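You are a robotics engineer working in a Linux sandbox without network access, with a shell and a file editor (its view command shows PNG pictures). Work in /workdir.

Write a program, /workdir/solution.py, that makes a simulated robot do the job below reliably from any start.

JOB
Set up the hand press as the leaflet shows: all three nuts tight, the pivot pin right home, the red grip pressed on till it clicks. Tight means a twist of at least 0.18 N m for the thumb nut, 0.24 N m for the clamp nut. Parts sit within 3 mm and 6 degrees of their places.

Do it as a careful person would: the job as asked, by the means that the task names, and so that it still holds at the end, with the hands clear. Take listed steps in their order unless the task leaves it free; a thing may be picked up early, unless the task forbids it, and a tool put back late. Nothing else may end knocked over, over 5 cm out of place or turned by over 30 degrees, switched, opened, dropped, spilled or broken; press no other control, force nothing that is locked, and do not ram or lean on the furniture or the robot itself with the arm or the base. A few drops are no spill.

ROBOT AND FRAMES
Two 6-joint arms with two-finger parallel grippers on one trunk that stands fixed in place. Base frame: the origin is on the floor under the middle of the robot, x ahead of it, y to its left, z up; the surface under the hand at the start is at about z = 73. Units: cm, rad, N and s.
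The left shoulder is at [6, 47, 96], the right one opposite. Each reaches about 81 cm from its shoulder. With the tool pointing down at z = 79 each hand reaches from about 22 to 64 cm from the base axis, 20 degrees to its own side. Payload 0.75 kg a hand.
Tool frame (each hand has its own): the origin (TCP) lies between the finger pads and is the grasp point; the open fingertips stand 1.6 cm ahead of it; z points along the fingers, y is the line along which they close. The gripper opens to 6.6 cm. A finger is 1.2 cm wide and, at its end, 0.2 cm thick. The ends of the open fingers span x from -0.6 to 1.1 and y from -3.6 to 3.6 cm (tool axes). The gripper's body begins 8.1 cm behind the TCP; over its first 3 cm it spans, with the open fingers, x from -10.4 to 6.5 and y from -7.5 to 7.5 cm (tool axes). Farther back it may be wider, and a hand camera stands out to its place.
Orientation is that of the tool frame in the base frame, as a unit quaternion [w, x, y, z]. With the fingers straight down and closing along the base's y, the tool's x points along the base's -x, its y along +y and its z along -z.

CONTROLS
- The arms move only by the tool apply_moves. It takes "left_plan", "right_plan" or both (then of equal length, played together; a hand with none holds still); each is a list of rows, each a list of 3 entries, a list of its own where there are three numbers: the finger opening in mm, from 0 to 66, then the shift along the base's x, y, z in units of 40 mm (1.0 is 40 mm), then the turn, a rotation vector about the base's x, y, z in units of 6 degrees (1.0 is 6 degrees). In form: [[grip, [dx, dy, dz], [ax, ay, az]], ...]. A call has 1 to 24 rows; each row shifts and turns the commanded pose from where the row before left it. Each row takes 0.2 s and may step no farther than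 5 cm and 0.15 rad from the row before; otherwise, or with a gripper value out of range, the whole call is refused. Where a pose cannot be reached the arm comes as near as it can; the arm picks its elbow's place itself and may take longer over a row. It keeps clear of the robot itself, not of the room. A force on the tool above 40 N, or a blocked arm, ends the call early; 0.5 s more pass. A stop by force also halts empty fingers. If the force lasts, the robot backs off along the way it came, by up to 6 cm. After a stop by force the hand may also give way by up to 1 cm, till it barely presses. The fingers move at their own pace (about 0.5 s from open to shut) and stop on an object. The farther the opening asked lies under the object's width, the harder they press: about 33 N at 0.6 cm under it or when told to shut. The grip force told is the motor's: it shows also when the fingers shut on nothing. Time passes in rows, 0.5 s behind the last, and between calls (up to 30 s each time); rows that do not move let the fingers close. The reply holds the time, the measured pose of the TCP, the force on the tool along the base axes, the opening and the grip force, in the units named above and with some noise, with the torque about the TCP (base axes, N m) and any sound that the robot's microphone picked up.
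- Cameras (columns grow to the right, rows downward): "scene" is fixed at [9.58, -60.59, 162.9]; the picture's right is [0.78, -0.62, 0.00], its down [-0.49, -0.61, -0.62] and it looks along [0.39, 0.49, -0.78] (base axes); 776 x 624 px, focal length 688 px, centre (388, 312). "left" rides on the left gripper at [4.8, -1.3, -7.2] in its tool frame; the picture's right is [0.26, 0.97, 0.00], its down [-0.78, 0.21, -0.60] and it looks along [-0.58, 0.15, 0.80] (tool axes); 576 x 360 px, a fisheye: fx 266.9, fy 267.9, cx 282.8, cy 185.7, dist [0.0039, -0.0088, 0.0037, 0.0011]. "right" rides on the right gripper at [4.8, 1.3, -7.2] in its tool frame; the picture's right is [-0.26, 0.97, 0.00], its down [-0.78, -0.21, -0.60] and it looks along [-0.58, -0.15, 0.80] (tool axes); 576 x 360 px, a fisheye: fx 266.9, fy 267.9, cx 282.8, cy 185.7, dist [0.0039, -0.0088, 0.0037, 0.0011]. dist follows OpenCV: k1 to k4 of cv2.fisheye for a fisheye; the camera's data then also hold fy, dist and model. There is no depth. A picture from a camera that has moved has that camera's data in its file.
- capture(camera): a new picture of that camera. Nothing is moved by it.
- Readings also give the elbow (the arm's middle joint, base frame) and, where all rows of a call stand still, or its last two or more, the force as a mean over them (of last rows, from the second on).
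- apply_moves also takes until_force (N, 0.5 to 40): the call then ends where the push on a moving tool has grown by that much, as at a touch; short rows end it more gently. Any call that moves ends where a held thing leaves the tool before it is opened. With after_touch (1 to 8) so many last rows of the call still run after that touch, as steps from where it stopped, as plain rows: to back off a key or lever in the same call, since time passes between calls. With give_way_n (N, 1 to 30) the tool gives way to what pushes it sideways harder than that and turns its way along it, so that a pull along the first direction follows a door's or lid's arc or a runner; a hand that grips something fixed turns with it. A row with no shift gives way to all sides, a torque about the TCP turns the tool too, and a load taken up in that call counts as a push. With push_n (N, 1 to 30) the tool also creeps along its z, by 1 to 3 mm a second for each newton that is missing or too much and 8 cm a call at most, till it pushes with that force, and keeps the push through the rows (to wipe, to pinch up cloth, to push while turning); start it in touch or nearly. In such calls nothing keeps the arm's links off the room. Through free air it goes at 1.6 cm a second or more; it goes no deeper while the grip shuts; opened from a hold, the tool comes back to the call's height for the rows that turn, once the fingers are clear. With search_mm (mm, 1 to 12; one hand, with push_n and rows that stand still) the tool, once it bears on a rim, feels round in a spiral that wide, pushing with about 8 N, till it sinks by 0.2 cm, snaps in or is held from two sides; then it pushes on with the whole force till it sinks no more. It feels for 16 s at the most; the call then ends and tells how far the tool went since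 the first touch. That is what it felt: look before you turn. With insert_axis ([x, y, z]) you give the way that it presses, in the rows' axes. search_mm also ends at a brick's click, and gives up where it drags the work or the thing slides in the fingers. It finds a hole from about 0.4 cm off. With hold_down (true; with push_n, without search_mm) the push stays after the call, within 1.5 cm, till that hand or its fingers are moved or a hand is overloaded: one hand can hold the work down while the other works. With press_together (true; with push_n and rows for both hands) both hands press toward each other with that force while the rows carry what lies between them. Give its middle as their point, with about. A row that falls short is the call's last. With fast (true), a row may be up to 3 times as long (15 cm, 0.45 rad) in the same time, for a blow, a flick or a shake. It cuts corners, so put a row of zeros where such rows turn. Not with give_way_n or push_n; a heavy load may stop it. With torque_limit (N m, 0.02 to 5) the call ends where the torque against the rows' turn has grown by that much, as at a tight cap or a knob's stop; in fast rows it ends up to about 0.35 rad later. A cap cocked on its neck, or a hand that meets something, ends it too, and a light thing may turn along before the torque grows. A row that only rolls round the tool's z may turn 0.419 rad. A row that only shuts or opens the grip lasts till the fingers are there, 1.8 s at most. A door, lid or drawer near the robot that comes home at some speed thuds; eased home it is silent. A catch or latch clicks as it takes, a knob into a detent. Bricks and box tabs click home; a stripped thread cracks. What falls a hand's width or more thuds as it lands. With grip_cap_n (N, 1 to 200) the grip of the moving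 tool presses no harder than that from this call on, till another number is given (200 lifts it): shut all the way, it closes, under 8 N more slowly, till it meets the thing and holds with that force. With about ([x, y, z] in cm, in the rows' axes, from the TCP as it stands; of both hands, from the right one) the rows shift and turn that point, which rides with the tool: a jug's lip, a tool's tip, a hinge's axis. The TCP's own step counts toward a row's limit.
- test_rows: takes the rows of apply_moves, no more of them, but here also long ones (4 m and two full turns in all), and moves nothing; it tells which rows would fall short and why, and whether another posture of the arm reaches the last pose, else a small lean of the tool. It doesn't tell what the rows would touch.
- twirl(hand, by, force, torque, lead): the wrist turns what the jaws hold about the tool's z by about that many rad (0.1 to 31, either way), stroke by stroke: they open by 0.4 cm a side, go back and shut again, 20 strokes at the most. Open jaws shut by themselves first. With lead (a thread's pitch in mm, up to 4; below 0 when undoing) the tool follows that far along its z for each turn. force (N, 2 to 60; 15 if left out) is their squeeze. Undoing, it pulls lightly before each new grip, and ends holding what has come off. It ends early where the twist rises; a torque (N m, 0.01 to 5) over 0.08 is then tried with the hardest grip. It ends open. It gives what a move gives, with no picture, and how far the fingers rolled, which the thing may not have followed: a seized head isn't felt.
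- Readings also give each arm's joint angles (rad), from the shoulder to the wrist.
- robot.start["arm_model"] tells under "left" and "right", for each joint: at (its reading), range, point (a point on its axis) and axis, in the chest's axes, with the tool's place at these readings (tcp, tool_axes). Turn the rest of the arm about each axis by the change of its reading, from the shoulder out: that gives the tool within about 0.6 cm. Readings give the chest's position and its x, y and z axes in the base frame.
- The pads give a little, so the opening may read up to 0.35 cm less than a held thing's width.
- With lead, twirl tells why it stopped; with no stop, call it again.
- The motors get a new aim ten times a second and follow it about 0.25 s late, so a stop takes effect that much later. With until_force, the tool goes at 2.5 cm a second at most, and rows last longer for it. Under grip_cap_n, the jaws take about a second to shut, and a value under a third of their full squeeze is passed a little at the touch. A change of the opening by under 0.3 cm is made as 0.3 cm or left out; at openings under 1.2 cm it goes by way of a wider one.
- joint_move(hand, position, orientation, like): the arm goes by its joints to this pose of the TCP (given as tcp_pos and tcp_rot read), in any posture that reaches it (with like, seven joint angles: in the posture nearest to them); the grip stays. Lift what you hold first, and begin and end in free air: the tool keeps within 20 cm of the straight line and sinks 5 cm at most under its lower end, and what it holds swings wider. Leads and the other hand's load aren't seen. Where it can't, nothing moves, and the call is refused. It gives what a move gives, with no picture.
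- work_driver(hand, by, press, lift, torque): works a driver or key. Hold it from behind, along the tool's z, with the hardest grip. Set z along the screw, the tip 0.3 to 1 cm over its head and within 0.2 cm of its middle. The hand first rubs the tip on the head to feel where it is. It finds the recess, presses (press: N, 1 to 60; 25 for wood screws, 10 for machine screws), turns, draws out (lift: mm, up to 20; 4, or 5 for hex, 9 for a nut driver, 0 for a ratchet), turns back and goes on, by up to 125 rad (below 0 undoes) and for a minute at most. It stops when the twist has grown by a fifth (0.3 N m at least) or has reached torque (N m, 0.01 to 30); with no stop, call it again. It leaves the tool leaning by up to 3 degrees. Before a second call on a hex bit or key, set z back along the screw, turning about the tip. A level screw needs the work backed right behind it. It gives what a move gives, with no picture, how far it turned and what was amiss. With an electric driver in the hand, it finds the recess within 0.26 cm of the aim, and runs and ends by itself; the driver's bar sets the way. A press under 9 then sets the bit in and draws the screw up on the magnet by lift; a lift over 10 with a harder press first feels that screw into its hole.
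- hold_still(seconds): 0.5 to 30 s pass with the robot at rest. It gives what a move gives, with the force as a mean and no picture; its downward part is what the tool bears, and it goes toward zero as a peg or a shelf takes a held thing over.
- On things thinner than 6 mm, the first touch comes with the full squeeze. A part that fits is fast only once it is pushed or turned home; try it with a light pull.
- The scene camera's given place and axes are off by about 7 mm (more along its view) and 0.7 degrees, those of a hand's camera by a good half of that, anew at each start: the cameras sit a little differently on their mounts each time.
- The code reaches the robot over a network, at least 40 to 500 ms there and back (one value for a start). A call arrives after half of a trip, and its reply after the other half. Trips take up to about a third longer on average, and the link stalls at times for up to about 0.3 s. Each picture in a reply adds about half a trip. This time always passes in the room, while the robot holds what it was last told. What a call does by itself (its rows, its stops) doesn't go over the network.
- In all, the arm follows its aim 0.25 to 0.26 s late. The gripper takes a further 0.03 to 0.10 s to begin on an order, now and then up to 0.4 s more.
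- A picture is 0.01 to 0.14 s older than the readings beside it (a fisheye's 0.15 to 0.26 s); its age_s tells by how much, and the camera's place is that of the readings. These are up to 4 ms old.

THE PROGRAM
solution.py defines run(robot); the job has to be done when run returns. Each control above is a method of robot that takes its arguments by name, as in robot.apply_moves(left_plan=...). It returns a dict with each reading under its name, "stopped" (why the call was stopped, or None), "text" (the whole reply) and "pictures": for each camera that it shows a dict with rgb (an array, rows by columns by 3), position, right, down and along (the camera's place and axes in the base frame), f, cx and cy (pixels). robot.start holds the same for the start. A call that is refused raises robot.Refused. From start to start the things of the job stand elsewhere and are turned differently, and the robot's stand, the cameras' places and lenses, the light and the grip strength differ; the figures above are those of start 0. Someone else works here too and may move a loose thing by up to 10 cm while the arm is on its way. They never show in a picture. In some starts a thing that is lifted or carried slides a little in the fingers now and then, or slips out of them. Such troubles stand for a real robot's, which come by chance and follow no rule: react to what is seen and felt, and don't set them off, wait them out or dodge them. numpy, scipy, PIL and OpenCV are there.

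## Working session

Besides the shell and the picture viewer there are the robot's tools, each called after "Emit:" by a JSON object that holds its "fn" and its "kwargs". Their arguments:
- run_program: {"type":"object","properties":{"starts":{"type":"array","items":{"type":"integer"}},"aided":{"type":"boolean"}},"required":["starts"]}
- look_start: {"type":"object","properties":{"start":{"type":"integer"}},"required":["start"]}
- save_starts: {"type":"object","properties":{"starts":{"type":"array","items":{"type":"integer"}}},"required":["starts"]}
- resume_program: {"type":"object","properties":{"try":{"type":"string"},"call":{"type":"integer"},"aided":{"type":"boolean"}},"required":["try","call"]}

Start 0 reads:
time_s: 0.0
left_tcp_pos: [28.06, 7.43, 106.76]
left_tcp_rot: [-0.003, 0.0, 1.0, 0.006]
left_wrist_force: [-0.2, 0.2, -0.7]
left_ft_torque: [-0.07, 0.01, -0.02]
left_gripper_width: 6.6
left_grasp_force: 0.1
left_joint angles: [1.061, 0.353, 0.0, 1.065, 0.002, 1.74, 1.061]
left_elbow: [13.82, 33.09, 122.1]
right_tcp_pos: [41.39, -26.2, 101.22]
right_tcp_rot: [-0.005, -0.001, 1.0, -0.003]
right_wrist_force: [0.5, 0.2, 1.1]
right_ft_torque: [0.02, -0.01, 0.03]
right_gripper_width: 6.6
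right_grasp_force: 0.0
right_joint angles: [0.532, 0.188, 0.0, 1.487, 0.0, 1.478, 0.531]
right_elbow: [15.91, -41.2, 124.28]
chest position: [-0.01, 0.01, 96.01]
chest axes: [[1.0, 0.0, 0.0], [0.0, 1.0, 0.0], [0.0, 0.0, 1.0]]
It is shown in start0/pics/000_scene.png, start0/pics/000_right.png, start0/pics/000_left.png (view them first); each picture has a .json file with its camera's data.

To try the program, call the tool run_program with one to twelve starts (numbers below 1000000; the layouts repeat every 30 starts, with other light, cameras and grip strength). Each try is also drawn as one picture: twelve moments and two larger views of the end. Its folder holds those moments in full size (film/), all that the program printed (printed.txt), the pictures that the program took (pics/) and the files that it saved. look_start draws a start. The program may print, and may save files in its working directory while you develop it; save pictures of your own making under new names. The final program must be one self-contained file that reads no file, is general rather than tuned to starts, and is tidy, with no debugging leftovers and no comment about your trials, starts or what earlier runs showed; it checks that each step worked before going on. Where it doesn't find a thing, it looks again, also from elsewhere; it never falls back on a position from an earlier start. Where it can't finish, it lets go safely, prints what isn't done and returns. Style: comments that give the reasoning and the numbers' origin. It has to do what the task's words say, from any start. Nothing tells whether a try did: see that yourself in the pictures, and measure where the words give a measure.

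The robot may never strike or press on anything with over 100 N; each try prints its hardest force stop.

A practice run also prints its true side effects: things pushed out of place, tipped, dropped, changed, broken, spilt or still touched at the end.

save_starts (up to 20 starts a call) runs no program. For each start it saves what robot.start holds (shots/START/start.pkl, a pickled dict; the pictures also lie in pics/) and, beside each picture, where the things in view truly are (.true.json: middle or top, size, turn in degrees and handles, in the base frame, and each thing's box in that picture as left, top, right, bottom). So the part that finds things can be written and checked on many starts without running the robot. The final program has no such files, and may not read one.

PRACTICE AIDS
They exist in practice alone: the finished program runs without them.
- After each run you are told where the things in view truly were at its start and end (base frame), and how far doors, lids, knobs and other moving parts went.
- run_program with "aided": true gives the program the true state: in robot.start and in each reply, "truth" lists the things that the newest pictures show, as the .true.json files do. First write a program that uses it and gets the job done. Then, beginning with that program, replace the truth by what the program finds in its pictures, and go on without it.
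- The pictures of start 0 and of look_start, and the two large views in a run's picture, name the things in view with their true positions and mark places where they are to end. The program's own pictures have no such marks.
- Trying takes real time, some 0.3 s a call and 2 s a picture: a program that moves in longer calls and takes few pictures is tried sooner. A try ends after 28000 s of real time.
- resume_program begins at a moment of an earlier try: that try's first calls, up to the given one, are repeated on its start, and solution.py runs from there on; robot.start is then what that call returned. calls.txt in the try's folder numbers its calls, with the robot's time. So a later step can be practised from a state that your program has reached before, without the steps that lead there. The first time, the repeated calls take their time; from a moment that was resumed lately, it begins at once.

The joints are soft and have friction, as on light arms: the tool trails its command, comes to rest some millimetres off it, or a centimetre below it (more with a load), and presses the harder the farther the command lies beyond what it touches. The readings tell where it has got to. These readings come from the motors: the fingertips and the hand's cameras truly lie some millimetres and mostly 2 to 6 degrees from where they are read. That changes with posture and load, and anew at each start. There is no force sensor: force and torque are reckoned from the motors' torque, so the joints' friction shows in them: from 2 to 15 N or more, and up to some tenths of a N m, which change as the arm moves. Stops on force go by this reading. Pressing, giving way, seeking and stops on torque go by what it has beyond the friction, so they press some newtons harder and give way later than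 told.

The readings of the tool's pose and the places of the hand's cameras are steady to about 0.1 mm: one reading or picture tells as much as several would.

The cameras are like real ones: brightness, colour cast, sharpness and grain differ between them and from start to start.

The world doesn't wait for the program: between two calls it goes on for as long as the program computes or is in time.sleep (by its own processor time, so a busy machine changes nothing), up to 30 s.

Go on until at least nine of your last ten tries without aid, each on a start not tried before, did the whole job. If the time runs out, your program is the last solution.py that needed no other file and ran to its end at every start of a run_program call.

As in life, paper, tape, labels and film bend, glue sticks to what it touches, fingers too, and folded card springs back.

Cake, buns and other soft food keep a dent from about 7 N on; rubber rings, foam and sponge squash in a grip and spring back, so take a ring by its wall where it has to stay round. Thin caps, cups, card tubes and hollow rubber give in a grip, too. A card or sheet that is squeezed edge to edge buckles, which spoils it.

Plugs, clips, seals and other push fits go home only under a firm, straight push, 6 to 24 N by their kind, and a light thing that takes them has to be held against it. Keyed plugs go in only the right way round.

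```bash
cd /workdir && ls -laR . | head -50 && cat start0/pics/*.json; nproc; free -g; python3 -c "import cv2, numpy, scipy; print(cv2.__version__, numpy.__version__, scipy.__version__)"
```

```text
.:
total 16
drwxr-xr-x  4 agent agent 4096 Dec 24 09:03 .
drwxr-xr-x 22 root  root  4096 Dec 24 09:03 ..
drwxr-xr-x  2 agent agent 4096 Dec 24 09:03 pics
drwxr-xr-x  3 agent agent 4096 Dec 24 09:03 start0

./pics:
total 8
drwxr-xr-x 2 agent agent 4096 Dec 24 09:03 .
drwxr-xr-x 4 agent agent 4096 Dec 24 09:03 ..

./start0:
total 12
drwxr-xr-x 3 agent agent 4096 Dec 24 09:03 .
drwxr-xr-x 4 agent agent 4096 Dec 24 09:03 ..
drwxr-xr-x 2 agent agent 4096 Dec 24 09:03 pics

./start0/pics:
total 1276
drwxr-xr-x 2 agent agent   4096 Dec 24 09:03 .
drwxr-xr-x 3 agent agent   4096 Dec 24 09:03 ..
-rw-r--r-- 1 agent agent    269 Jan  1  1970 000_left.json
-rw-r--r-- 1 agent agent 271106 Jan  1  1970 000_left.png
-rw-r--r-- 1 agent agent    274 Jan  1  1970 000_right.json
-rw-r--r-- 1 agent agent 296190 Jan  1  1970 000_right.png
-rw-r--r-- 1 agent agent    194 Jan  1  1970 000_scene.json
-rw-r--r-- 1 agent agent 710780 Jan  1  1970 000_scene.png
{"position": [23.26, 6.07, 113.99], "right": [-0.2551, 0.9668, 0.0143], "down": [0.7806, 0.1973, 0.593], "along": [0.5706, 0.1624, -0.805], "f": 266.9, "cx": 282.8, "cy": 185.7, "fy": 267.9, "dist": [0.0039, -0.0088, 0.0037, 0.0011], "model": "fisheye", "age_s": 0.246}{"position": [36.67, -24.95, 108.49], "right": [0.255, 0.9669, -0.0097], "down": [0.7826, -0.2004, 0.5894], "along": [0.5679, -0.1579, -0.8078], "f": 266.9, "cx": 282.8, "cy": 185.7, "fy": 267.9, "dist": [0.0039, -0.0088, 0.0037, 0.0011], "model": "fisheye", "age_s": 0.197}{"position": [9.58, -60.59, 162.9], "right": [0.7806, -0.625, 0.0], "down": [-0.4886, -0.6102, -0.6237], "along":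 [0.3898, 0.4868, -0.7817], "f": 688.3, "cx": 388.0, "cy": 312.0, "age_s": 0.022}2
               total        used        free      shared  buff/cache   available
Mem:               3           0           3           0           0           3
Swap:              0           0           0
4.12.0 2.3.5 1.16.1
```

View /workdir/start0/pics/000_scene.png

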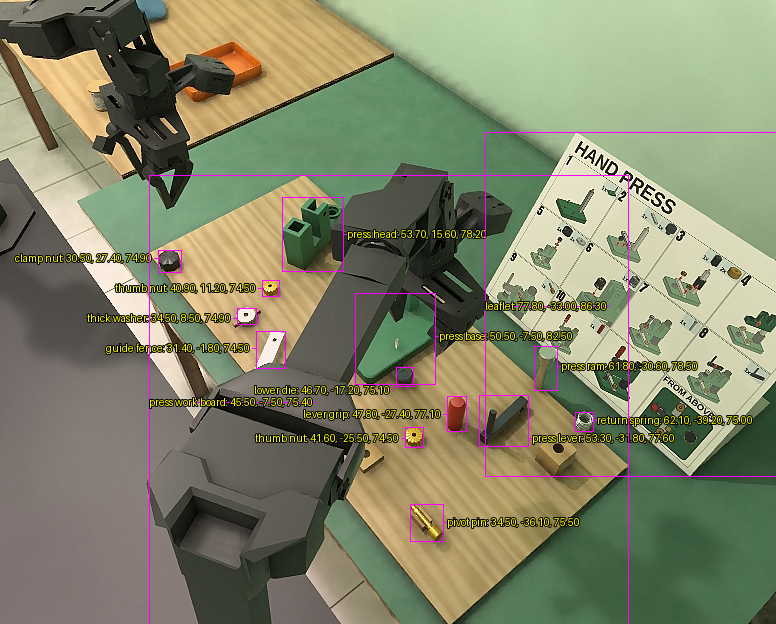

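View /workdir/start0/pics/000_right.png

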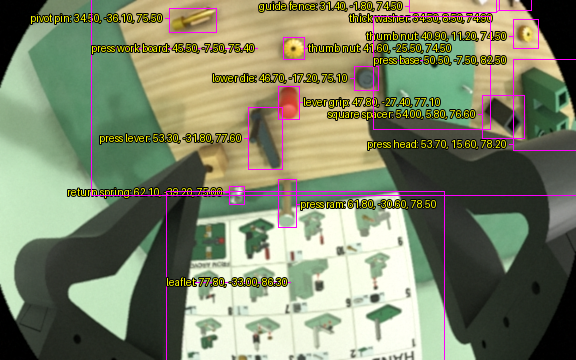

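View /workdir/start0/pics/000_left.png

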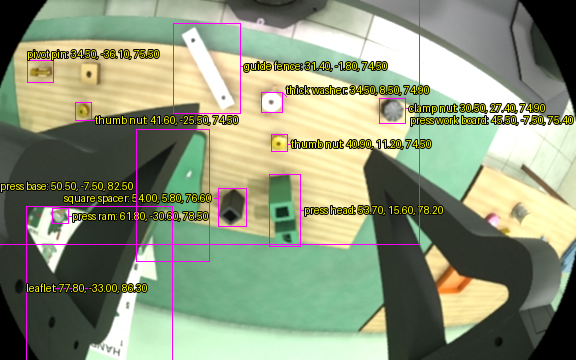

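Emit:
{"fn": "save_starts", "kwargs": {"starts": [0,1,2,3,4,5,6,7,8,9,10,11,12,13,14,15]}}

```text
shots/0: start.pkl, pics/000_scene.true.json, pics/000_right.true.json, pics/000_left.true.json
shots/1: start.pkl, pics/000_scene.true.json, pics/000_right.true.json, pics/000_left.true.json
shots/2: start.pkl, pics/000_scene.true.json, pics/000_right.true.json, pics/000_left.true.json
shots/3: start.pkl, pics/000_scene.true.json, pics/000_right.true.json, pics/000_left.true.json
shots/4: start.pkl, pics/000_scene.true.json, pics/000_right.true.json, pics/000_left.true.json
shots/5: start.pkl, pics/000_scene.true.json, pics/000_right.true.json, pics/000_left.true.json
shots/6: start.pkl, pics/000_scene.true.json, pics/000_right.true.json, pics/000_left.true.json
shots/7: start.pkl, pics/000_scene.true.json, pics/000_right.true.json, pics/000_left.true.json
shots/8: start.pkl, pics/000_scene.true.json, pics/000_right.true.json, pics/000_left.true.json
shots/9: start.pkl, pics/000_scene.true.json, pics/000_right.true.json, pics/000_left.true.json
shots/10: start.pkl, pics/000_scene.true.json, pics/000_right.true.json, pics/000_left.true.json
shots/11: start.pkl, pics/000_scene.true.json, pics/000_right.true.json, pics/000_left.true.json
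shots/12: start.pkl, pics/000_scene.true.json, pics/000_right.true.json, pics/000_left.true.json
shots/13: start.pkl, pics/000_scene.true.json, pics/000_right.true.json, pics/000_left.true.json
shots/14: start.pkl, pics/000_scene.true.json, pics/000_right.true.json, pics/000_left.true.json
shots/15: start.pkl, pics/000_scene.true.json, pics/000_right.true.json, pics/000_left.true.json
```

```bash
cd /workdir && ls -R shots/0 && cat shots/0/pics/000_scene.true.json && python3 -c "
import pickle
d=pickle.load(open('shots/0/start.pkl','rb'))
for k,v in d.items():
    if k=='pictures':
        for c,p in v.items(): print(c,{a:(b if a!='rgb' else b.shape) for a,b in p.items()})
    else: print(k,v)
"
```

```text
shots/0:
pics
start.pkl

shots/0/pics:
000_left.json
000_left.png
000_left.true.json
000_right.json
000_right.png
000_right.true.json
000_scene.json
000_scene.png
000_scene.true.json
{"time_s": 0.0, "things": [{"name": "lower die", "centre": [46.7, -17.2, 75.1], "size": [2.6, 2.6, 2.5], "yaw": 100.0, "tilt": 0, "foot_top_z": [73.9, 76.4], "box": [396, 367, 413, 386]}, {"name": "guide fence", "centre": [31.4, -1.8, 74.5], "size": [13.2, 2.2, 1.2], "yaw": 38.0, "tilt": 0, "foot_top_z": [73.9, 75.1], "box": [256, 331, 285, 368]}, {"name": "square spacer", "centre": [54.0, 5.8, 76.6], "size": [3.2, 3.2, 5.5], "yaw": -37.0, "tilt": 0, "foot_top_z": [73.9, 79.4]}, {"name": "press head", "centre": [53.7, 15.6, 78.2], "size": [3.6, 14.3, 8.6], "yaw": 112.0, "tilt": 0, "foot_top_z": [73.9, 82.5], "box": [282, 197, 343, 271]}, {"name": "thick washer", "centre": [34.5, 8.5, 74.9], "size": [3.0, 3.0, 0.4], "yaw": -90.0, "tilt": 0, "foot_top_z": [74.7, 75.1], "box": [237, 308, 256, 324]}, {"name": "return spring", "centre": [62.1, -39.2, 75.0], "size": [2.2, 2.1, 2.2], "yaw": 162.0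, "tilt": 0, "foot_top_z": [73.9, 76.1], "box": [575, 412, 593, 431]}, {"name": "press ram", "centre": [61.8, -30.6, 78.5], "size": [2.4, 2.4, 9.2], "yaw": -141.0, "tilt": 0, "foot_top_z": [73.9, 83.1], "box": [534, 346, 557, 390]}, {"name": "press lever", "centre": [53.3, -31.8, 77.6], "size": [1.4, 9.0, 7.5], "yaw": -85.0, "tilt": 0, "foot_top_z": [73.9, 81.4], "box": [479, 395, 528, 446]}, {"name": "pivot pin", "centre": [34.5, -36.1, 75.5], "size": [1.6, 1.6, 5.5], "yaw": -44.0, "tilt": 90, "foot_top_z": [74.7, 76.3], "box": [410, 504, 443, 541]}, {"name": "thumb nut", "centre": [40.9, 11.2, 74.5], "size": [2.5, 2.4, 1.3], "yaw": 126.0, "tilt": 0, "foot_top_z": [73.9, 75.2], "box": [262, 280, 279, 296]}, {"name": "thumb nut", "centre": [41.6, -25.5, 74.5], "size": [2.5, 2.4, 1.3], "yaw": 13.0, "tilt": 0, "foot_top_z": [73.9, 75.2], "box": [405, 427, 423, 447]}, {"name": "clamp nut", "centre": [30.5, 27.4, 74.9], "size": [3.5, 3.5, 2.0], "yaw": -167.0, "tilt": 0, "foot_top_z": [73.9, 75.9], "box": [158, 250, 181, 272]}, {"name": "lever grip", "centre": [47.8, -27.4, 77.1], "size": [2.4, 2.4, 6.4], "yaw": 4.0, "tilt": 0, "foot_top_z": [73.9, 80.3], "box": [447, 396, 466, 431]}, {"name": "press base", "centre": [50.5, -7.5, 82.5], "size": [14.0, 17.0, 17.2], "yaw": -90.0, "tilt": 0, "foot_top_z": [73.9, 91.1], "box": [355, 293, 435, 384]}, {"name": "press work board", "centre": [45.5, -7.5, 75.4], "size": [80.0, 33.5, 4.9], "yaw": -90.0, "tilt": 0, "foot_top_z": [73.0, 77.9], "box": [149, 175, 628, 624]}, {"name": "leaflet", "centre": [77.8, -33.0, 86.3], "size": [42.0, 19.3, 26.5], "yaw": -91.0, "tilt": 0, "foot_top_z": [73.0, 99.5], "box": [485, 132, 776, 476]}]}stopped None
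text time_s: 0.0
left_tcp_pos: [28.06, 7.43, 106.76]
left_tcp_rot: [-0.003, 0.0, 1.0, 0.006]
left_wrist_force: [-0.2, 0.2, -0.7]
left_ft_torque: [-0.07, 0.01, -0.02]
left_gripper_width: 6.6
left_grasp_force: 0.1
left_joint angles: [1.061, 0.353, 0.0, 1.065, 0.002, 1.74, 1.061]
left_elbow: [13.82, 33.09, 122.1]
right_tcp_pos: [41.39, -26.2, 101.22]
right_tcp_rot: [-0.005, -0.001, 1.0, -0.003]
right_wrist_force: [0.5, 0.2, 1.1]
right_ft_torque: [0.02, -0.01, 0.03]
right_gripper_width: 6.6
right_grasp_force: 0.0
right_joint angles: [0.532, 0.188, 0.0, 1.487, 0.0, 1.478, 0.531]
right_elbow: [15.91, -41.2, 124.28]
chest position: [-0.01, 0.01, 96.01]
chest axes: [[1.0, 0.0, 0.0], [0.0, 1.0, 0.0], [0.0, 0.0, 1.0]]
time_s 0.0
left_tcp_pos [28.06, 7.43, 106.76]
left_tcp_rot [-0.003, 0.0, 1.0, 0.006]
left_wrist_force [-0.2, 0.2, -0.7]
left_ft_torque [-0.07, 0.01, -0.02]
left_gripper_width 6.6
left_grasp_force 0.1
left_joint angles [1.061, 0.353, 0.0, 1.065, 0.002, 1.74, 1.061]
left_elbow [13.82, 33.09, 122.1]
right_tcp_pos [41.39, -26.2, 101.22]
right_tcp_rot [-0.005, -0.001, 1.0, -0.003]
right_wrist_force [0.5, 0.2, 1.1]
right_ft_torque [0.02, -0.01, 0.03]
right_gripper_width 6.6
right_grasp_force 0.0
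right_joint angles [0.532, 0.188, 0.0, 1.487, 0.0, 1.478, 0.531]
right_elbow [15.91, -41.2, 124.28]
chest position [-0.01, 0.01, 96.01]
chest axes [[1.0, 0.0, 0.0], [0.0, 1.0, 0.0], [0.0, 0.0, 1.0]]
scene {'position': array([  9.58, -60.59, 162.9 ]), 'right': array([ 0.7806, -0.625 ,  0.    ]), 'down': array([-0.4886, -0.6102, -0.6237]), 'along': array([ 0.3898,  0.4868, -0.7817]), 'f': 688.3, 'cx': 388.0, 'cy': 312.0, 'age_s': 0.022, 'rgb': (624, 776, 3)}
right {'position': array([ 36.67, -24.95, 108.49]), 'right': array([ 0.255 ,  0.9669, -0.0097]), 'down': array([ 0.7826, -0.2004,  0.5894]), 'along': array([ 0.5679, -0.1579, -0.8078]), 'f': 266.9, 'cx': 282.8, 'cy': 185.7, 'fy': 267.9, 'dist': array([ 0.0039, -0.0088,  0.0037,  0.0011]), 'model': 'fisheye', 'age_s': 0.197, 'rgb': (360, 576, 3)}
left {'position': array([ 23.26,   6.07, 113.99]), 'right': array([-0.2551,  0.9668,  0.0143]), 'down': array([0.7806, 0.1973, 0.593 ]), 'along': array([ 0.5706,  0.1624, -0.805 ]), 'f': 266.9, 'cx': 282.8, 'cy': 185.7, 'fy': 267.9, 'dist': array([ 0.0039, -0.0088,  0.0037,  0.0011]), 'model': 'fisheye', 'age_s': 0.246, 'rgb': (360, 576, 3)}
arm_model {'left': {'at': [1.06186, 0.35238, 0.0, 1.06395, 0.00105, 1.7394, 1.06081], 'range': [[-3.05433, 3.05433], [-1.81514, 1.22173], [0.0, 0.0], [0.03491, 3.10669], [-3.05433, 3.05433], [-1.8326, 2.19911], [-3.05433, 3.05433]], 'point': [[6.0, 47.0, -4.8], [6.0, 47.0, 0.0], [6.0, 47.0, 0.0], [13.77, 33.08, 26.1], [23.4, 15.82, 29.18], [28.21, 7.19, 30.72], [28.13, 7.32, 20.25]], 'axis': [[0.0, 0.0, -1.0], [0.8732, 0.4873, 0.0], [0.0, 0.0, 0.0], [0.8732, 0.4873, 0.0], [-0.4815, 0.8628, -0.1539], [0.8733, 0.4872, -0.0011], [0.0078, -0.0117, 0.9999]], 'slides': [False, False, False, False, False, False, False], 'tcp': [28.07, 7.43, 10.75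], 'tool_axes': [[-1.0, 0.0003, 0.007], [0.0004, 0.9999, 0.0117], [-0.007, 0.0117, -0.9999]]}, 'right': {'at': [0.53198, 0.18867, 0.0, 1.48702, -0.00087, 1.47899, 0.52988], 'range': [[-3.05433, 3.05433], [-1.81514, 1.22173], [0.0, 0.0], [0.03491, 3.10669], [-3.05433, 3.05433], [-1.8326, 2.19911], [-3.05433, 3.05433]], 'point': [[6.0, -47.0, -4.81], [6.0, -47.0, 0.0], [6.0, -47.0, 0.0], [15.89, -41.18, 28.35], [33.03, -31.09, 26.25], [41.6, -26.04, 25.2], [41.49, -26.12, 14.73]], 'axis': [[0.0, 0.0, 1.0], [-0.5073, 0.8618, 0.0], [0.0, 0.0, 0.0], [-0.5073, 0.8618, 0.0], [0.857, 0.5045, -0.1049], [-0.5074, 0.8617, -0.0008], [-0.0109, -0.0074, -0.9999]], 'slides': [False, False, False, False, False, False, False], 'tcp': [41.39, -26.19, 5.23], 'tool_axes': [[-0.9999, -0.0014, 0.0102], [-0.0015, 1.0, -0.0074], [-0.0101, -0.0074, -0.9999]]}}
```

Emit:
{"fn": "save_starts", "kwargs": {"starts": [16,17,18,19,20,21,22,23,24,25,26,27,28,29]}}

```text
shots/16: start.pkl, pics/000_scene.true.json, pics/000_right.true.json, pics/000_left.true.json
shots/17: start.pkl, pics/000_scene.true.json, pics/000_right.true.json, pics/000_left.true.json
shots/18: start.pkl, pics/000_scene.true.json, pics/000_right.true.json, pics/000_left.true.json
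shots/19: start.pkl, pics/000_scene.true.json, pics/000_right.true.json, pics/000_left.true.json
shots/20: start.pkl, pics/000_scene.true.json, pics/000_right.true.json, pics/000_left.true.json
shots/21: start.pkl, pics/000_scene.true.json, pics/000_right.true.json, pics/000_left.true.json
shots/22: start.pkl, pics/000_scene.true.json, pics/000_right.true.json, pics/000_left.true.json
shots/23: start.pkl, pics/000_scene.true.json, pics/000_right.true.json, pics/000_left.true.json
shots/24: start.pkl, pics/000_scene.true.json, pics/000_right.true.json, pics/000_left.true.json
shots/25: start.pkl, pics/000_scene.true.json, pics/000_right.true.json, pics/000_left.true.json
shots/26: start.pkl, pics/000_scene.true.json, pics/000_right.true.json, pics/000_left.true.json
shots/27: start.pkl, pics/000_scene.true.json, pics/000_right.true.json, pics/000_left.true.json
shots/28: start.pkl, pics/000_scene.true.json, pics/000_right.true.json, pics/000_left.true.json
shots/29: start.pkl, pics/000_scene.true.json, pics/000_right.true.json, pics/000_left.true.json
```

```bash
cd /workdir && mkdir -p tmp && python3 -c "
import pickle, numpy as np, cv2
for blk in range(3):
    ims=[]
    for s in range(blk*12,min(30,blk*12+12)):
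        d=pickle.load(open(f'shots/{s}/start.pkl','rb'))
        im=cv2.resize(d['scene']['rgb'][...,::-1],(517,416),interpolation=cv2.INTER_AREA).copy()
        cv2.putText(im,str(s),(5,25),0,0.9,(0,0,255),2)
        ims.append(im)
    while len(ims)%4: ims.append(ims[0]*0)
    cv2.imwrite(f'tmp/m{blk}.jpg',np.vstack([np.hstack(ims[i:i+4]) for i in range(0,len(ims),4)]))
"
python3 - <<'E'
import json,glob
names=None
for s in range(30):
    T={}
    for c in ['scene','left','right']:
        for t in json.load(open(f'/workdir/shots/{s}/pics/000_{c}.true.json'))['things']:
            T[(t['name'],tuple(t['centre']))]=t
    print(s,' | '.join(f"{k[0].split()[-1][:5]} {k[1][0]:.0f},{k[1][1]:.0f},{t['yaw']:.0f}" for k,t in sorted(T.items())), 'z',[t['foot_top_z'][0] for k,t in T.items() if k[0]=='press base'])
E
```

```text
0 nut 30,27,-167 | fence 31,-2,38 | leafl 78,-33,-91 | grip 48,-27,4 | die 47,-17,100 | pin 34,-36,-44 | base 50,-8,-90 | head 54,16,112 | lever 53,-32,-85 | ram 62,-31,-141 | board 46,-8,-90 | sprin 62,-39,162 | space 54,6,-37 | washe 34,8,-90 | nut 41,11,126 | nut 42,-26,13 z [73.9]
1 nut 34,37,-48 | fence 27,15,85 | leafl 77,-26,-92 | grip 38,-15,178 | die 29,-8,48 | pin 34,-26,-37 | base 50,2,-90 | head 66,17,34 | lever 53,-22,-85 | ram 62,-29,24 | board 46,2,-90 | sprin 51,-28,-166 | space 55,14,-11 | washe 34,18,-90 | nut 39,12,-20 | nut 49,-8,-3 z [73.9]
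2 nut 34,17,-31 | fence 31,-4,97 | grip 36,-27,-139 | die 42,-49,176 | pin 30,-36,-44 | base 46,-8,-90 | head 50,26,-157 | lever 48,-32,-85 | ram 57,-24,-79 | board 40,-8,-90 | sprin 53,-18,82 | space 49,11,-13 | washe 30,8,-90 | nut 43,-20,-106 | nut 44,4,33 z [73.9]
3 nut 38,28,-36 | fence 38,-2,64 | grip 46,-22,144 | die 42,-37,31 | pin 40,-31,-44 | base 56,-2,-90 | head 60,28,-76 | lever 58,-27,-85 | ram 56,-34,47 | board 50,-2,-90 | sprin 60,-14,-15 | space 66,19,-161 | washe 40,14,-90 | nut 43,-14,-45 | nut 52,11,126 z [73.9]
4 nut 36,36,-154 | fence 32,-2,153 | grip 45,-22,67 | die 29,-31,-149 | pin 34,-26,-44 | base 50,2,-90 | head 54,16,-104 | lever 53,-22,-85 | ram 51,-18,167 | board 46,2,-90 | sprin 59,-30,68 | space 54,33,132 | washe 34,18,-90 | nut 38,14,-73 | nut 40,-9,56 z [73.9]
5 nut 28,18,-134 | fence 34,8,131 | grip 40,-16,67 | die 27,-7,90 | pin 34,-26,-39 | base 50,2,-90 | head 57,33,109 | lever 53,-22,-85 | ram 52,-13,25 | board 46,2,-90 | sprin 59,-8,-73 | space 67,13,-61 | washe 34,18,-90 | nut 42,-9,103 | nut 50,13,-17 z [73.9]
6 nut 40,20,-178 | fence 37,4,78 | grip 48,-30,-44 | die 35,-34,-170 | pin 40,-31,-37 | base 56,-2,-90 | head 57,26,-108 | lever 58,-27,-85 | ram 56,-13,54 | board 50,-2,-90 | sprin 65,-21,96 | space 69,13,-133 | washe 40,14,-90 | nut 48,-13,106 | nut 54,15,128 z [73.9]
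7 nut 32,18,-90 | fence 23,-20,-80 | grip 36,-29,-10 | die 43,8,-80 | pin 30,-31,-38 | base 46,-2,-90 | head 53,17,-77 | lever 48,-27,-85 | ram 53,-23,-146 | board 40,-2,-90 | sprin 51,-39,100 | space 52,30,-112 | washe 30,14,-90 | nut 35,-21,-18 | nut 38,14,-97 z [73.9]
8 nut 36,29,-64 | fence 32,-2,101 | grip 45,-28,105 | die 39,4,52 | pin 34,-36,-44 | base 50,-8,-90 | head 51,27,-170 | lever 53,-32,-85 | ram 64,-40,-88 | board 46,-8,-90 | sprin 64,6,178 | space 65,-4,-161 | washe 34,8,-90 | nut 38,-17,-126 | nut 43,16,-92 z [73.9]
9 nut 40,35,104 | fence 33,9,-78 | grip 50,-18,165 | die 29,-12,-144 | pin 34,-26,-44 | base 50,2,-90 | head 62,25,140 | lever 53,-22,-85 | ram 58,-18,21 | board 46,2,-90 | sprin 61,-9,174 | space 62,4,9 | washe 34,18,-90 | nut 42,21,33 | nut 43,-9,-166 z [73.9]
10 nut 29,28,-59 | fence 33,8,-38 | grip 44,-24,44 | die 38,-9,123 | pin 34,-26,-44 | base 50,2,-90 | head 58,32,-97 | lever 53,-22,-85 | ram 51,-36,-136 | board 46,2,-90 | space 54,15,-12 | washe 34,18,-90 | nut 43,-10,-109 | nut 49,15,85 z [73.9]
11 nut 30,32,-109 | fence 36,10,55 | leafl 76,-23,-89 | grip 48,-17,-87 | die 38,-34,-15 | pin 34,-26,-44 | base 50,2,-90 | head 58,28,-151 | lever 53,-22,-85 | ram 58,-34,-118 | board 46,2,-90 | sprin 65,-14,-83 | space 59,16,32 | washe 34,18,-90 | nut 41,19,121 | nut 46,-10,166 z [73.9]
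12 nut 35,26,59 | fence 36,-6,-125 | grip 54,-16,39 | die 34,15,-3 | pin 40,-26,-44 | base 56,2,-90 | head 65,26,-63 | lever 58,-22,-85 | ram 61,-27,-131 | board 50,2,-90 | sprin 67,-15,176 | space 58,-11,-96 | washe 40,18,-90 | nut 42,23,140 | nut 53,-7,91 z [73.9]
13 nut 34,36,-70 | fence 30,-2,-68 | grip 42,-19,-96 | die 35,10,108 | pin 34,-26,-38 | base 50,2,-90 | head 55,24,-101 | lever 53,-22,-85 | ram 67,-34,72 | board 46,2,-90 | sprin 60,-12,-176 | space 67,14,-8 | washe 34,18,-90 | nut 47,-12,86 | nut 50,17,-53 z [73.9]
14 nut 42,36,155 | fence 37,-1,-76 | grip 48,-17,62 | die 35,14,-46 | pin 34,-26,-44 | base 50,2,-90 | head 54,33,-132 | lever 53,-22,-85 | ram 51,-32,-57 | board 46,2,-90 | sprin 62,-33,30 | space 58,19,7 | washe 34,18,-90 | nut 47,-13,152 | nut 50,20,72 z [73.9]
15 nut 28,30,125 | fence 30,-5,-53 | leafl 74,-24,-86 | grip 34,-20,-133 | die 37,-32,88 | pin 30,-26,-38 | base 46,2,-90 | head 46,25,167 | lever 48,-22,-85 | ram 59,-15,-106 | board 40,2,-90 | sprin 59,1,90 | space 57,22,138 | washe 30,18,-90 | nut 34,7,-66 | nut 44,-16,32 z [73.9]
16 nut 38,28,11 | fence 36,-15,36 | grip 45,-27,-147 | die 50,-34,-152 | pin 40,-31,-37 | base 56,-2,-90 | head 56,29,-37 | lever 58,-27,-85 | ram 56,-15,83 | board 50,-2,-90 | sprin 67,-41,-38 | space 70,13,-148 | washe 40,14,-90 | nut 43,3,-69 | nut 44,-7,7 z [73.9]
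17 nut 30,27,141 | fence 31,10,51 | grip 40,-21,108 | die 32,-1,154 | pin 34,-26,-43 | base 50,2,-90 | head 57,31,-71 | lever 53,-22,-85 | ram 51,-30,-171 | board 46,2,-90 | sprin 60,-34,-18 | space 57,14,43 | washe 34,18,-90 | nut 38,-13,159 | nut 49,18,173 z [73.9]
18 nut 30,37,142 | fence 36,5,109 | grip 38,-24,-73 | die 33,-8,-113 | pin 34,-26,-38 | base 50,2,-90 | head 50,27,-94 | lever 53,-22,-85 | ram 67,-36,-105 | board 46,2,-90 | sprin 62,-13,-126 | space 60,24,4 | washe 34,18,-90 | nut 41,-14,-54 | nut 46,19,2 z [73.9]
19 nut 35,27,46 | fence 33,6,-57 | grip 45,-24,-138 | die 30,-28,125 | pin 34,-26,-41 | base 50,2,-90 | head 55,34,142 | lever 53,-22,-85 | ram 63,-13,-87 | board 46,2,-90 | sprin 65,17,-54 | space 65,11,113 | washe 34,18,-90 | nut 38,-16,-166 | nut 43,21,-155 z [73.9]
20 nut 29,29,-44 | fence 29,-22,-73 | grip 42,-29,17 | die 44,-22,101 | pin 34,-31,-44 | base 50,-2,-90 | head 58,25,61 | lever 53,-27,-85 | ram 61,-20,80 | board 46,-2,-90 | sprin 65,-34,88 | space 54,-21,26 | washe 34,14,-90 | nut 38,-14,15 | nut 47,11,3 z [73.9]
21 nut 28,21,-95 | fence 33,-12,-111 | leafl 78,-32,-95 | grip 46,-30,-172 | die 41,-35,-20 | pin 34,-31,-34 | base 50,-2,-90 | head 52,26,105 | lever 53,-27,-85 | ram 54,-31,105 | board 46,-2,-90 | sprin 53,-42,52 | space 53,-14,-14 | washe 34,14,-90 | nut 44,16,87 | nut 45,-17,90 z [73.9]
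22 nut 39,28,44 | fence 37,-11,53 | grip 51,-22,87 | die 32,6,91 | pin 40,-31,-39 | base 56,-2,-90 | head 62,23,-54 | lever 58,-27,-85 | ram 67,-26,-72 | board 50,-2,-90 | space 58,10,-78 | washe 40,14,-90 | nut 45,-15,113 | nut 50,14,143 z [73.9]
23 nut 34,21,-15 | fence 24,-31,-103 | grip 40,-30,52 | die 43,-22,-164 | pin 30,-31,-44 | base 46,-2,-90 | head 50,31,80 | lever 48,-27,-85 | ram 58,-27,37 | board 40,-2,-90 | sprin 57,-14,-120 | space 60,16,-17 | washe 30,14,-90 | nut 38,-13,-46 | nut 40,8,125 z [73.9]
24 nut 38,27,-76 | fence 32,4,135 | grip 43,-18,-13 | die 43,-30,59 | pin 34,-26,-41 | base 50,2,-90 | head 52,30,85 | lever 53,-22,-85 | ram 61,-26,97 | board 46,2,-90 | sprin 56,-26,111 | space 68,12,-173 | washe 34,18,-90 | nut 44,21,-103 | nut 47,-11,86 z [73.9]
25 nut 40,20,-37 | fence 31,6,-53 | leafl 74,-26,-87 | grip 41,-22,-80 | die 28,-25,75 | pin 34,-26,-42 | base 50,2,-90 | head 57,27,12 | lever 53,-22,-85 | ram 54,-17,-97 | board 46,2,-90 | space 65,21,68 | washe 34,18,-90 | nut 45,-10,-87 | nut 50,18,99 z [73.9]
26 nut 38,33,1 | fence 39,7,94 | grip 44,-25,18 | die 44,-0,5 | pin 40,-26,-44 | base 56,2,-90 | head 55,27,-94 | lever 58,-22,-85 | ram 65,-32,139 | board 50,2,-90 | sprin 57,17,-154 | space 67,24,131 | washe 40,18,-90 | nut 44,20,-144 | nut 46,-20,-46 z [73.9]
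27 nut 32,14,156 | fence 37,-11,-68 | grip 39,-30,149 | die 29,-39,71 | pin 34,-36,-44 | base 50,-8,-90 | head 55,26,100 | lever 53,-32,-85 | ram 57,-44,162 | board 46,-8,-90 | sprin 51,-46,111 | space 61,12,70 | washe 34,8,-90 | nut 37,-1,-52 | nut 49,-24,-80 z [73.9]
28 nut 39,31,23 | fence 32,-6,156 | grip 45,-23,-94 | die 44,-32,23 | pin 34,-26,-42 | base 50,2,-90 | head 53,29,-31 | lever 53,-22,-85 | ram 58,-16,108 | board 46,2,-90 | sprin 64,-25,-132 | space 68,15,-72 | washe 34,18,-90 | nut 41,-18,95 | nut 49,14,59 z [73.9]
29 nut 35,23,-48 | fence 48,-23,-116 | leafl 80,-35,-77 | grip 38,-26,-100 | die 31,4,58 | pin 34,-36,-44 | base 50,-8,-90 | head 54,23,-7 | lever 53,-32,-85 | ram 58,-37,83 | board 46,-8,-90 | sprin 60,-26,26 | space 51,10,147 | washe 34,8,-90 | nut 38,-19,-103 | nut 38,-1,90 z [73.9]Traceback (most recent call last):
  File "<string>", line 7, in <module>
    im=cv2.resize(d['scene']['rgb'][...,::-1],(517,416),interpolation=cv2.INTER_AREA).copy()
                  ~^^^^^^^^^
KeyError: 'scene'
```

View /workdir/tmp/m0.jpg

```text
The path /workdir/tmp/m0.jpg does not exist. Please provide a valid path.
```

```bash
cd /workdir && python3 -c "
import pickle, numpy as np, cv2
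for blk in range(3):
    ims=[]
    for s in range(blk*12,min(30,blk*12+12)):
        d=pickle.load(open(f'shots/{s}/start.pkl','rb'))
        p=d['pictures']['scene']
        print(s,p['position'],p['along'],p['f'],p['rgb'].shape,d['left_tcp_pos'],d['right_tcp_pos'],d['chest position'],d['pictures']['left']['f'],d['pictures']['left']['cx'],d['pictures']['left']['cy'])
        im=cv2.resize(p['rgb'][...,::-1],(517,416),interpolation=cv2.INTER_AREA).copy()
        cv2.putText(im,str(s),(5,25),0,0.9,(0,0,255),2)
        ims.append(im)
    while len(ims)%4: ims.append(ims[0]*0)
    cv2.imwrite(f'tmp/m{blk}.jpg',np.vstack([np.hstack(ims[i:i+4]) for i in range(0,len(ims),4)]))
"
```

```text
0 [  9.58 -60.59 162.9 ] [ 0.3898  0.4868 -0.7817] 688.3 (624, 776, 3) [28.06, 7.43, 106.76] [41.39, -26.2, 101.22] [-0.01, 0.01, 96.01] 266.9 282.8 185.7
1 [ -2.02 -47.07 164.77] [ 0.5036  0.4232 -0.7531] 726.5 (624, 776, 3) [40.3, 11.02, 96.2] [38.99, -24.21, 100.0] [0.01, 0.01, 96.01] 266.9 282.8 185.7
2 [-16.47  47.81 141.33] [ 0.5715 -0.592  -0.5682] 709.4 (624, 776, 3) [28.77, 3.84, 105.96] [36.5, -30.52, 107.8] [-0.0, -0.01, 95.98] 266.9 282.8 185.7
3 [ 40.75  50.69 164.96] [ 0.0565 -0.5593 -0.8271] 618.9 (624, 776, 3) [34.05, 9.64, 98.3] [30.74, -17.61, 108.72] [-0.0, -0.01, 95.99] 266.9 282.8 185.7
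4 [-14.28 105.25 218.56] [ 0.261  -0.6032 -0.7537] 857.2 (624, 776, 3) [28.29, 6.64, 108.8] [35.38, -22.33, 103.2] [-0.0, 0.02, 96.01] 266.9 282.8 185.7
5 [ -3.67 104.88 153.73] [ 0.3224 -0.7989 -0.5078] 857.2 (624, 776, 3) [32.49, 14.2, 102.07] [32.36, -14.53, 106.49] [-0.01, 0.01, 96.01] 266.9 282.8 185.7
6 [  5.95  85.4  174.78] [ 0.2606 -0.7027 -0.6621] 857.2 (624, 776, 3) [34.74, 6.62, 100.32] [31.19, -16.76, 107.99] [-0.03, 0.0, 96.0] 266.9 282.8 185.7
7 [ 21.67 -28.52 177.47] [ 0.2305  0.2352 -0.9442] 703.2 (624, 776, 3) [33.69, 10.84, 100.72] [26.46, -11.85, 108.63] [-0.01, 0.01, 95.99] 266.9 282.8 185.7
8 [ -2.29  60.74 196.04] [ 0.3687 -0.478  -0.7972] 844.0 (624, 776, 3) [27.74, 8.51, 105.65] [31.18, -16.84, 106.71] [0.01, -0.0, 96.0] 266.9 282.8 185.7
9 [-47.25  76.5  158.44] [ 0.6394 -0.5796 -0.5052] 857.2 (624, 776, 3) [32.14, 14.95, 105.6] [31.58, -16.07, 104.76] [-0.02, -0.0, 96.01] 266.9 282.8 185.7
10 [  8.63 -43.99 165.3 ] [ 0.4597  0.4274 -0.7784] 742.9 (624, 776, 3) [27.91, 7.82, 104.97] [35.29, -22.47, 106.66] [-0.0, -0.01, 96.0] 266.9 282.8 185.7
11 [ -0.51 101.34 155.79] [ 0.3087 -0.7815 -0.5422] 857.2 (624, 776, 3) [34.77, 6.43, 96.27] [37.53, -24.03, 100.19] [-0.0, -0.01, 96.0] 266.9 282.8 185.7
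12 [ 27.48 -33.21 181.28] [ 0.2344  0.3411 -0.9103] 634.7 (624, 776, 3) [37.15, 19.26, 100.7] [32.25, -14.56, 100.26] [0.0, -0.01, 96.01] 266.9 282.8 185.7
13 [ 17.8  -15.51 182.87] [ 0.2771  0.0992 -0.9557] 760.3 (624, 776, 3) [32.31, 14.5, 101.4] [27.56, -9.14, 108.39] [-0.02, 0.01, 96.0] 266.9 282.8 185.7
14 [  9.55  50.17 167.9 ] [ 0.3477 -0.485  -0.8024] 695.5 (624, 776, 3) [44.75, 26.78, 98.37] [32.87, -13.2, 99.96] [0.02, 0.01, 96.0] 266.9 282.8 185.7
15 [  0.82   5.14 176.93] [ 0.384  -0.1334 -0.9136] 746.6 (624, 776, 3) [40.63, 9.73, 96.2] [35.26, -22.48, 100.32] [0.01, -0.03, 95.99] 266.9 282.8 185.7
16 [ 21.73  -9.84 184.31] [ 0.2535  0.0017 -0.9673] 676.6 (624, 776, 3) [34.36, 8.73, 99.23] [31.27, -16.67, 104.96] [0.0, -0.01, 96.01] 266.9 282.8 185.7
17 [ -4.96  60.4  195.99] [ 0.3949 -0.4706 -0.7891] 857.2 (624, 776, 3) [32.02, 15.17, 104.5] [32.33, -14.47, 104.33] [-0.01, -0.02, 96.01] 266.9 282.8 185.7
18 [ 15.92  74.65 149.87] [ 0.2905 -0.6897 -0.6633] 616.7 (624, 776, 3) [26.92, 10.96, 107.81] [32.38, -14.24, 104.53] [0.01, 0.0, 96.0] 266.9 282.8 185.7
19 [ 13.43  17.58 186.89] [ 0.2815 -0.2305 -0.9315] 681.2 (624, 776, 3) [27.23, 10.01, 107.32] [32.0, -15.08, 106.39] [-0.01, 0.01, 95.99] 266.9 282.8 185.7
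20 [  5.09  58.48 194.45] [ 0.3029 -0.485  -0.8204] 857.2 (624, 776, 3) [33.86, 10.41, 101.09] [34.94, -23.02, 104.27] [-0.01, 0.0, 96.01] 266.9 282.8 185.7
21 [ -0.    83.15 224.88] [ 0.2355 -0.5385 -0.809 ] 857.2 (624, 776, 3) [34.96, 5.6, 102.04] [41.06, -26.48, 100.62] [0.01, -0.0, 95.98] 266.9 282.8 185.7
22 [-34.06  86.04 215.12] [ 0.4715 -0.5025 -0.7247] 857.2 (624, 776, 3) [33.91, 10.17, 99.45] [33.46, -11.49, 103.38] [0.02, 0.0, 95.99] 266.9 282.8 185.7
23 [ 31.3   71.9  142.43] [ 0.0711 -0.7808 -0.6207] 718.7 (624, 776, 3) [28.14, 7.3, 106.41] [34.02, -24.41, 106.19] [-0.0, -0.02, 96.01] 266.9 282.8 185.7
24 [ 13.74 100.66 153.24] [ 0.264  -0.8031 -0.5342] 857.2 (624, 776, 3) [32.43, 14.29, 102.0] [26.86, -10.83, 107.23] [0.01, 0.01, 96.0] 266.9 282.8 185.7
25 [ -3.92  29.86 211.53] [ 0.3499 -0.2965 -0.8886] 857.2 (624, 776, 3) [34.26, 9.11, 102.01] [37.52, -18.55, 100.61] [0.0, 0.0, 96.01] 266.9 282.8 185.7
26 [-72.55 122.97 225.22] [ 0.5491 -0.5609 -0.6196] 857.2 (624, 776, 3) [32.38, 14.5, 104.62] [33.09, -12.7, 105.59] [0.0, -0.02, 95.99] 266.9 282.8 185.7
27 [-20.44  57.22 191.06] [ 0.4332 -0.5234 -0.7338] 857.2 (624, 776, 3) [35.32, 2.41, 99.92] [41.15, -42.96, 109.04] [-0.02, -0.01, 95.98] 266.9 282.8 185.7
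28 [-13.34  -0.97 148.6 ] [ 0.5375 -0.0702 -0.8403] 314.1 (624, 776, 3) [28.04, 7.51, 106.56] [37.53, -18.44, 100.64] [-0.01, 0.01, 95.98] 266.9 282.8 185.7
29 [-65.32  53.05 147.16] [ 0.7947 -0.4259 -0.4326] 857.2 (624, 776, 3) [34.62, 7.32, 99.13] [40.41, -28.16, 99.25] [-0.01, -0.0, 96.0] 266.9 282.8 185.7
```

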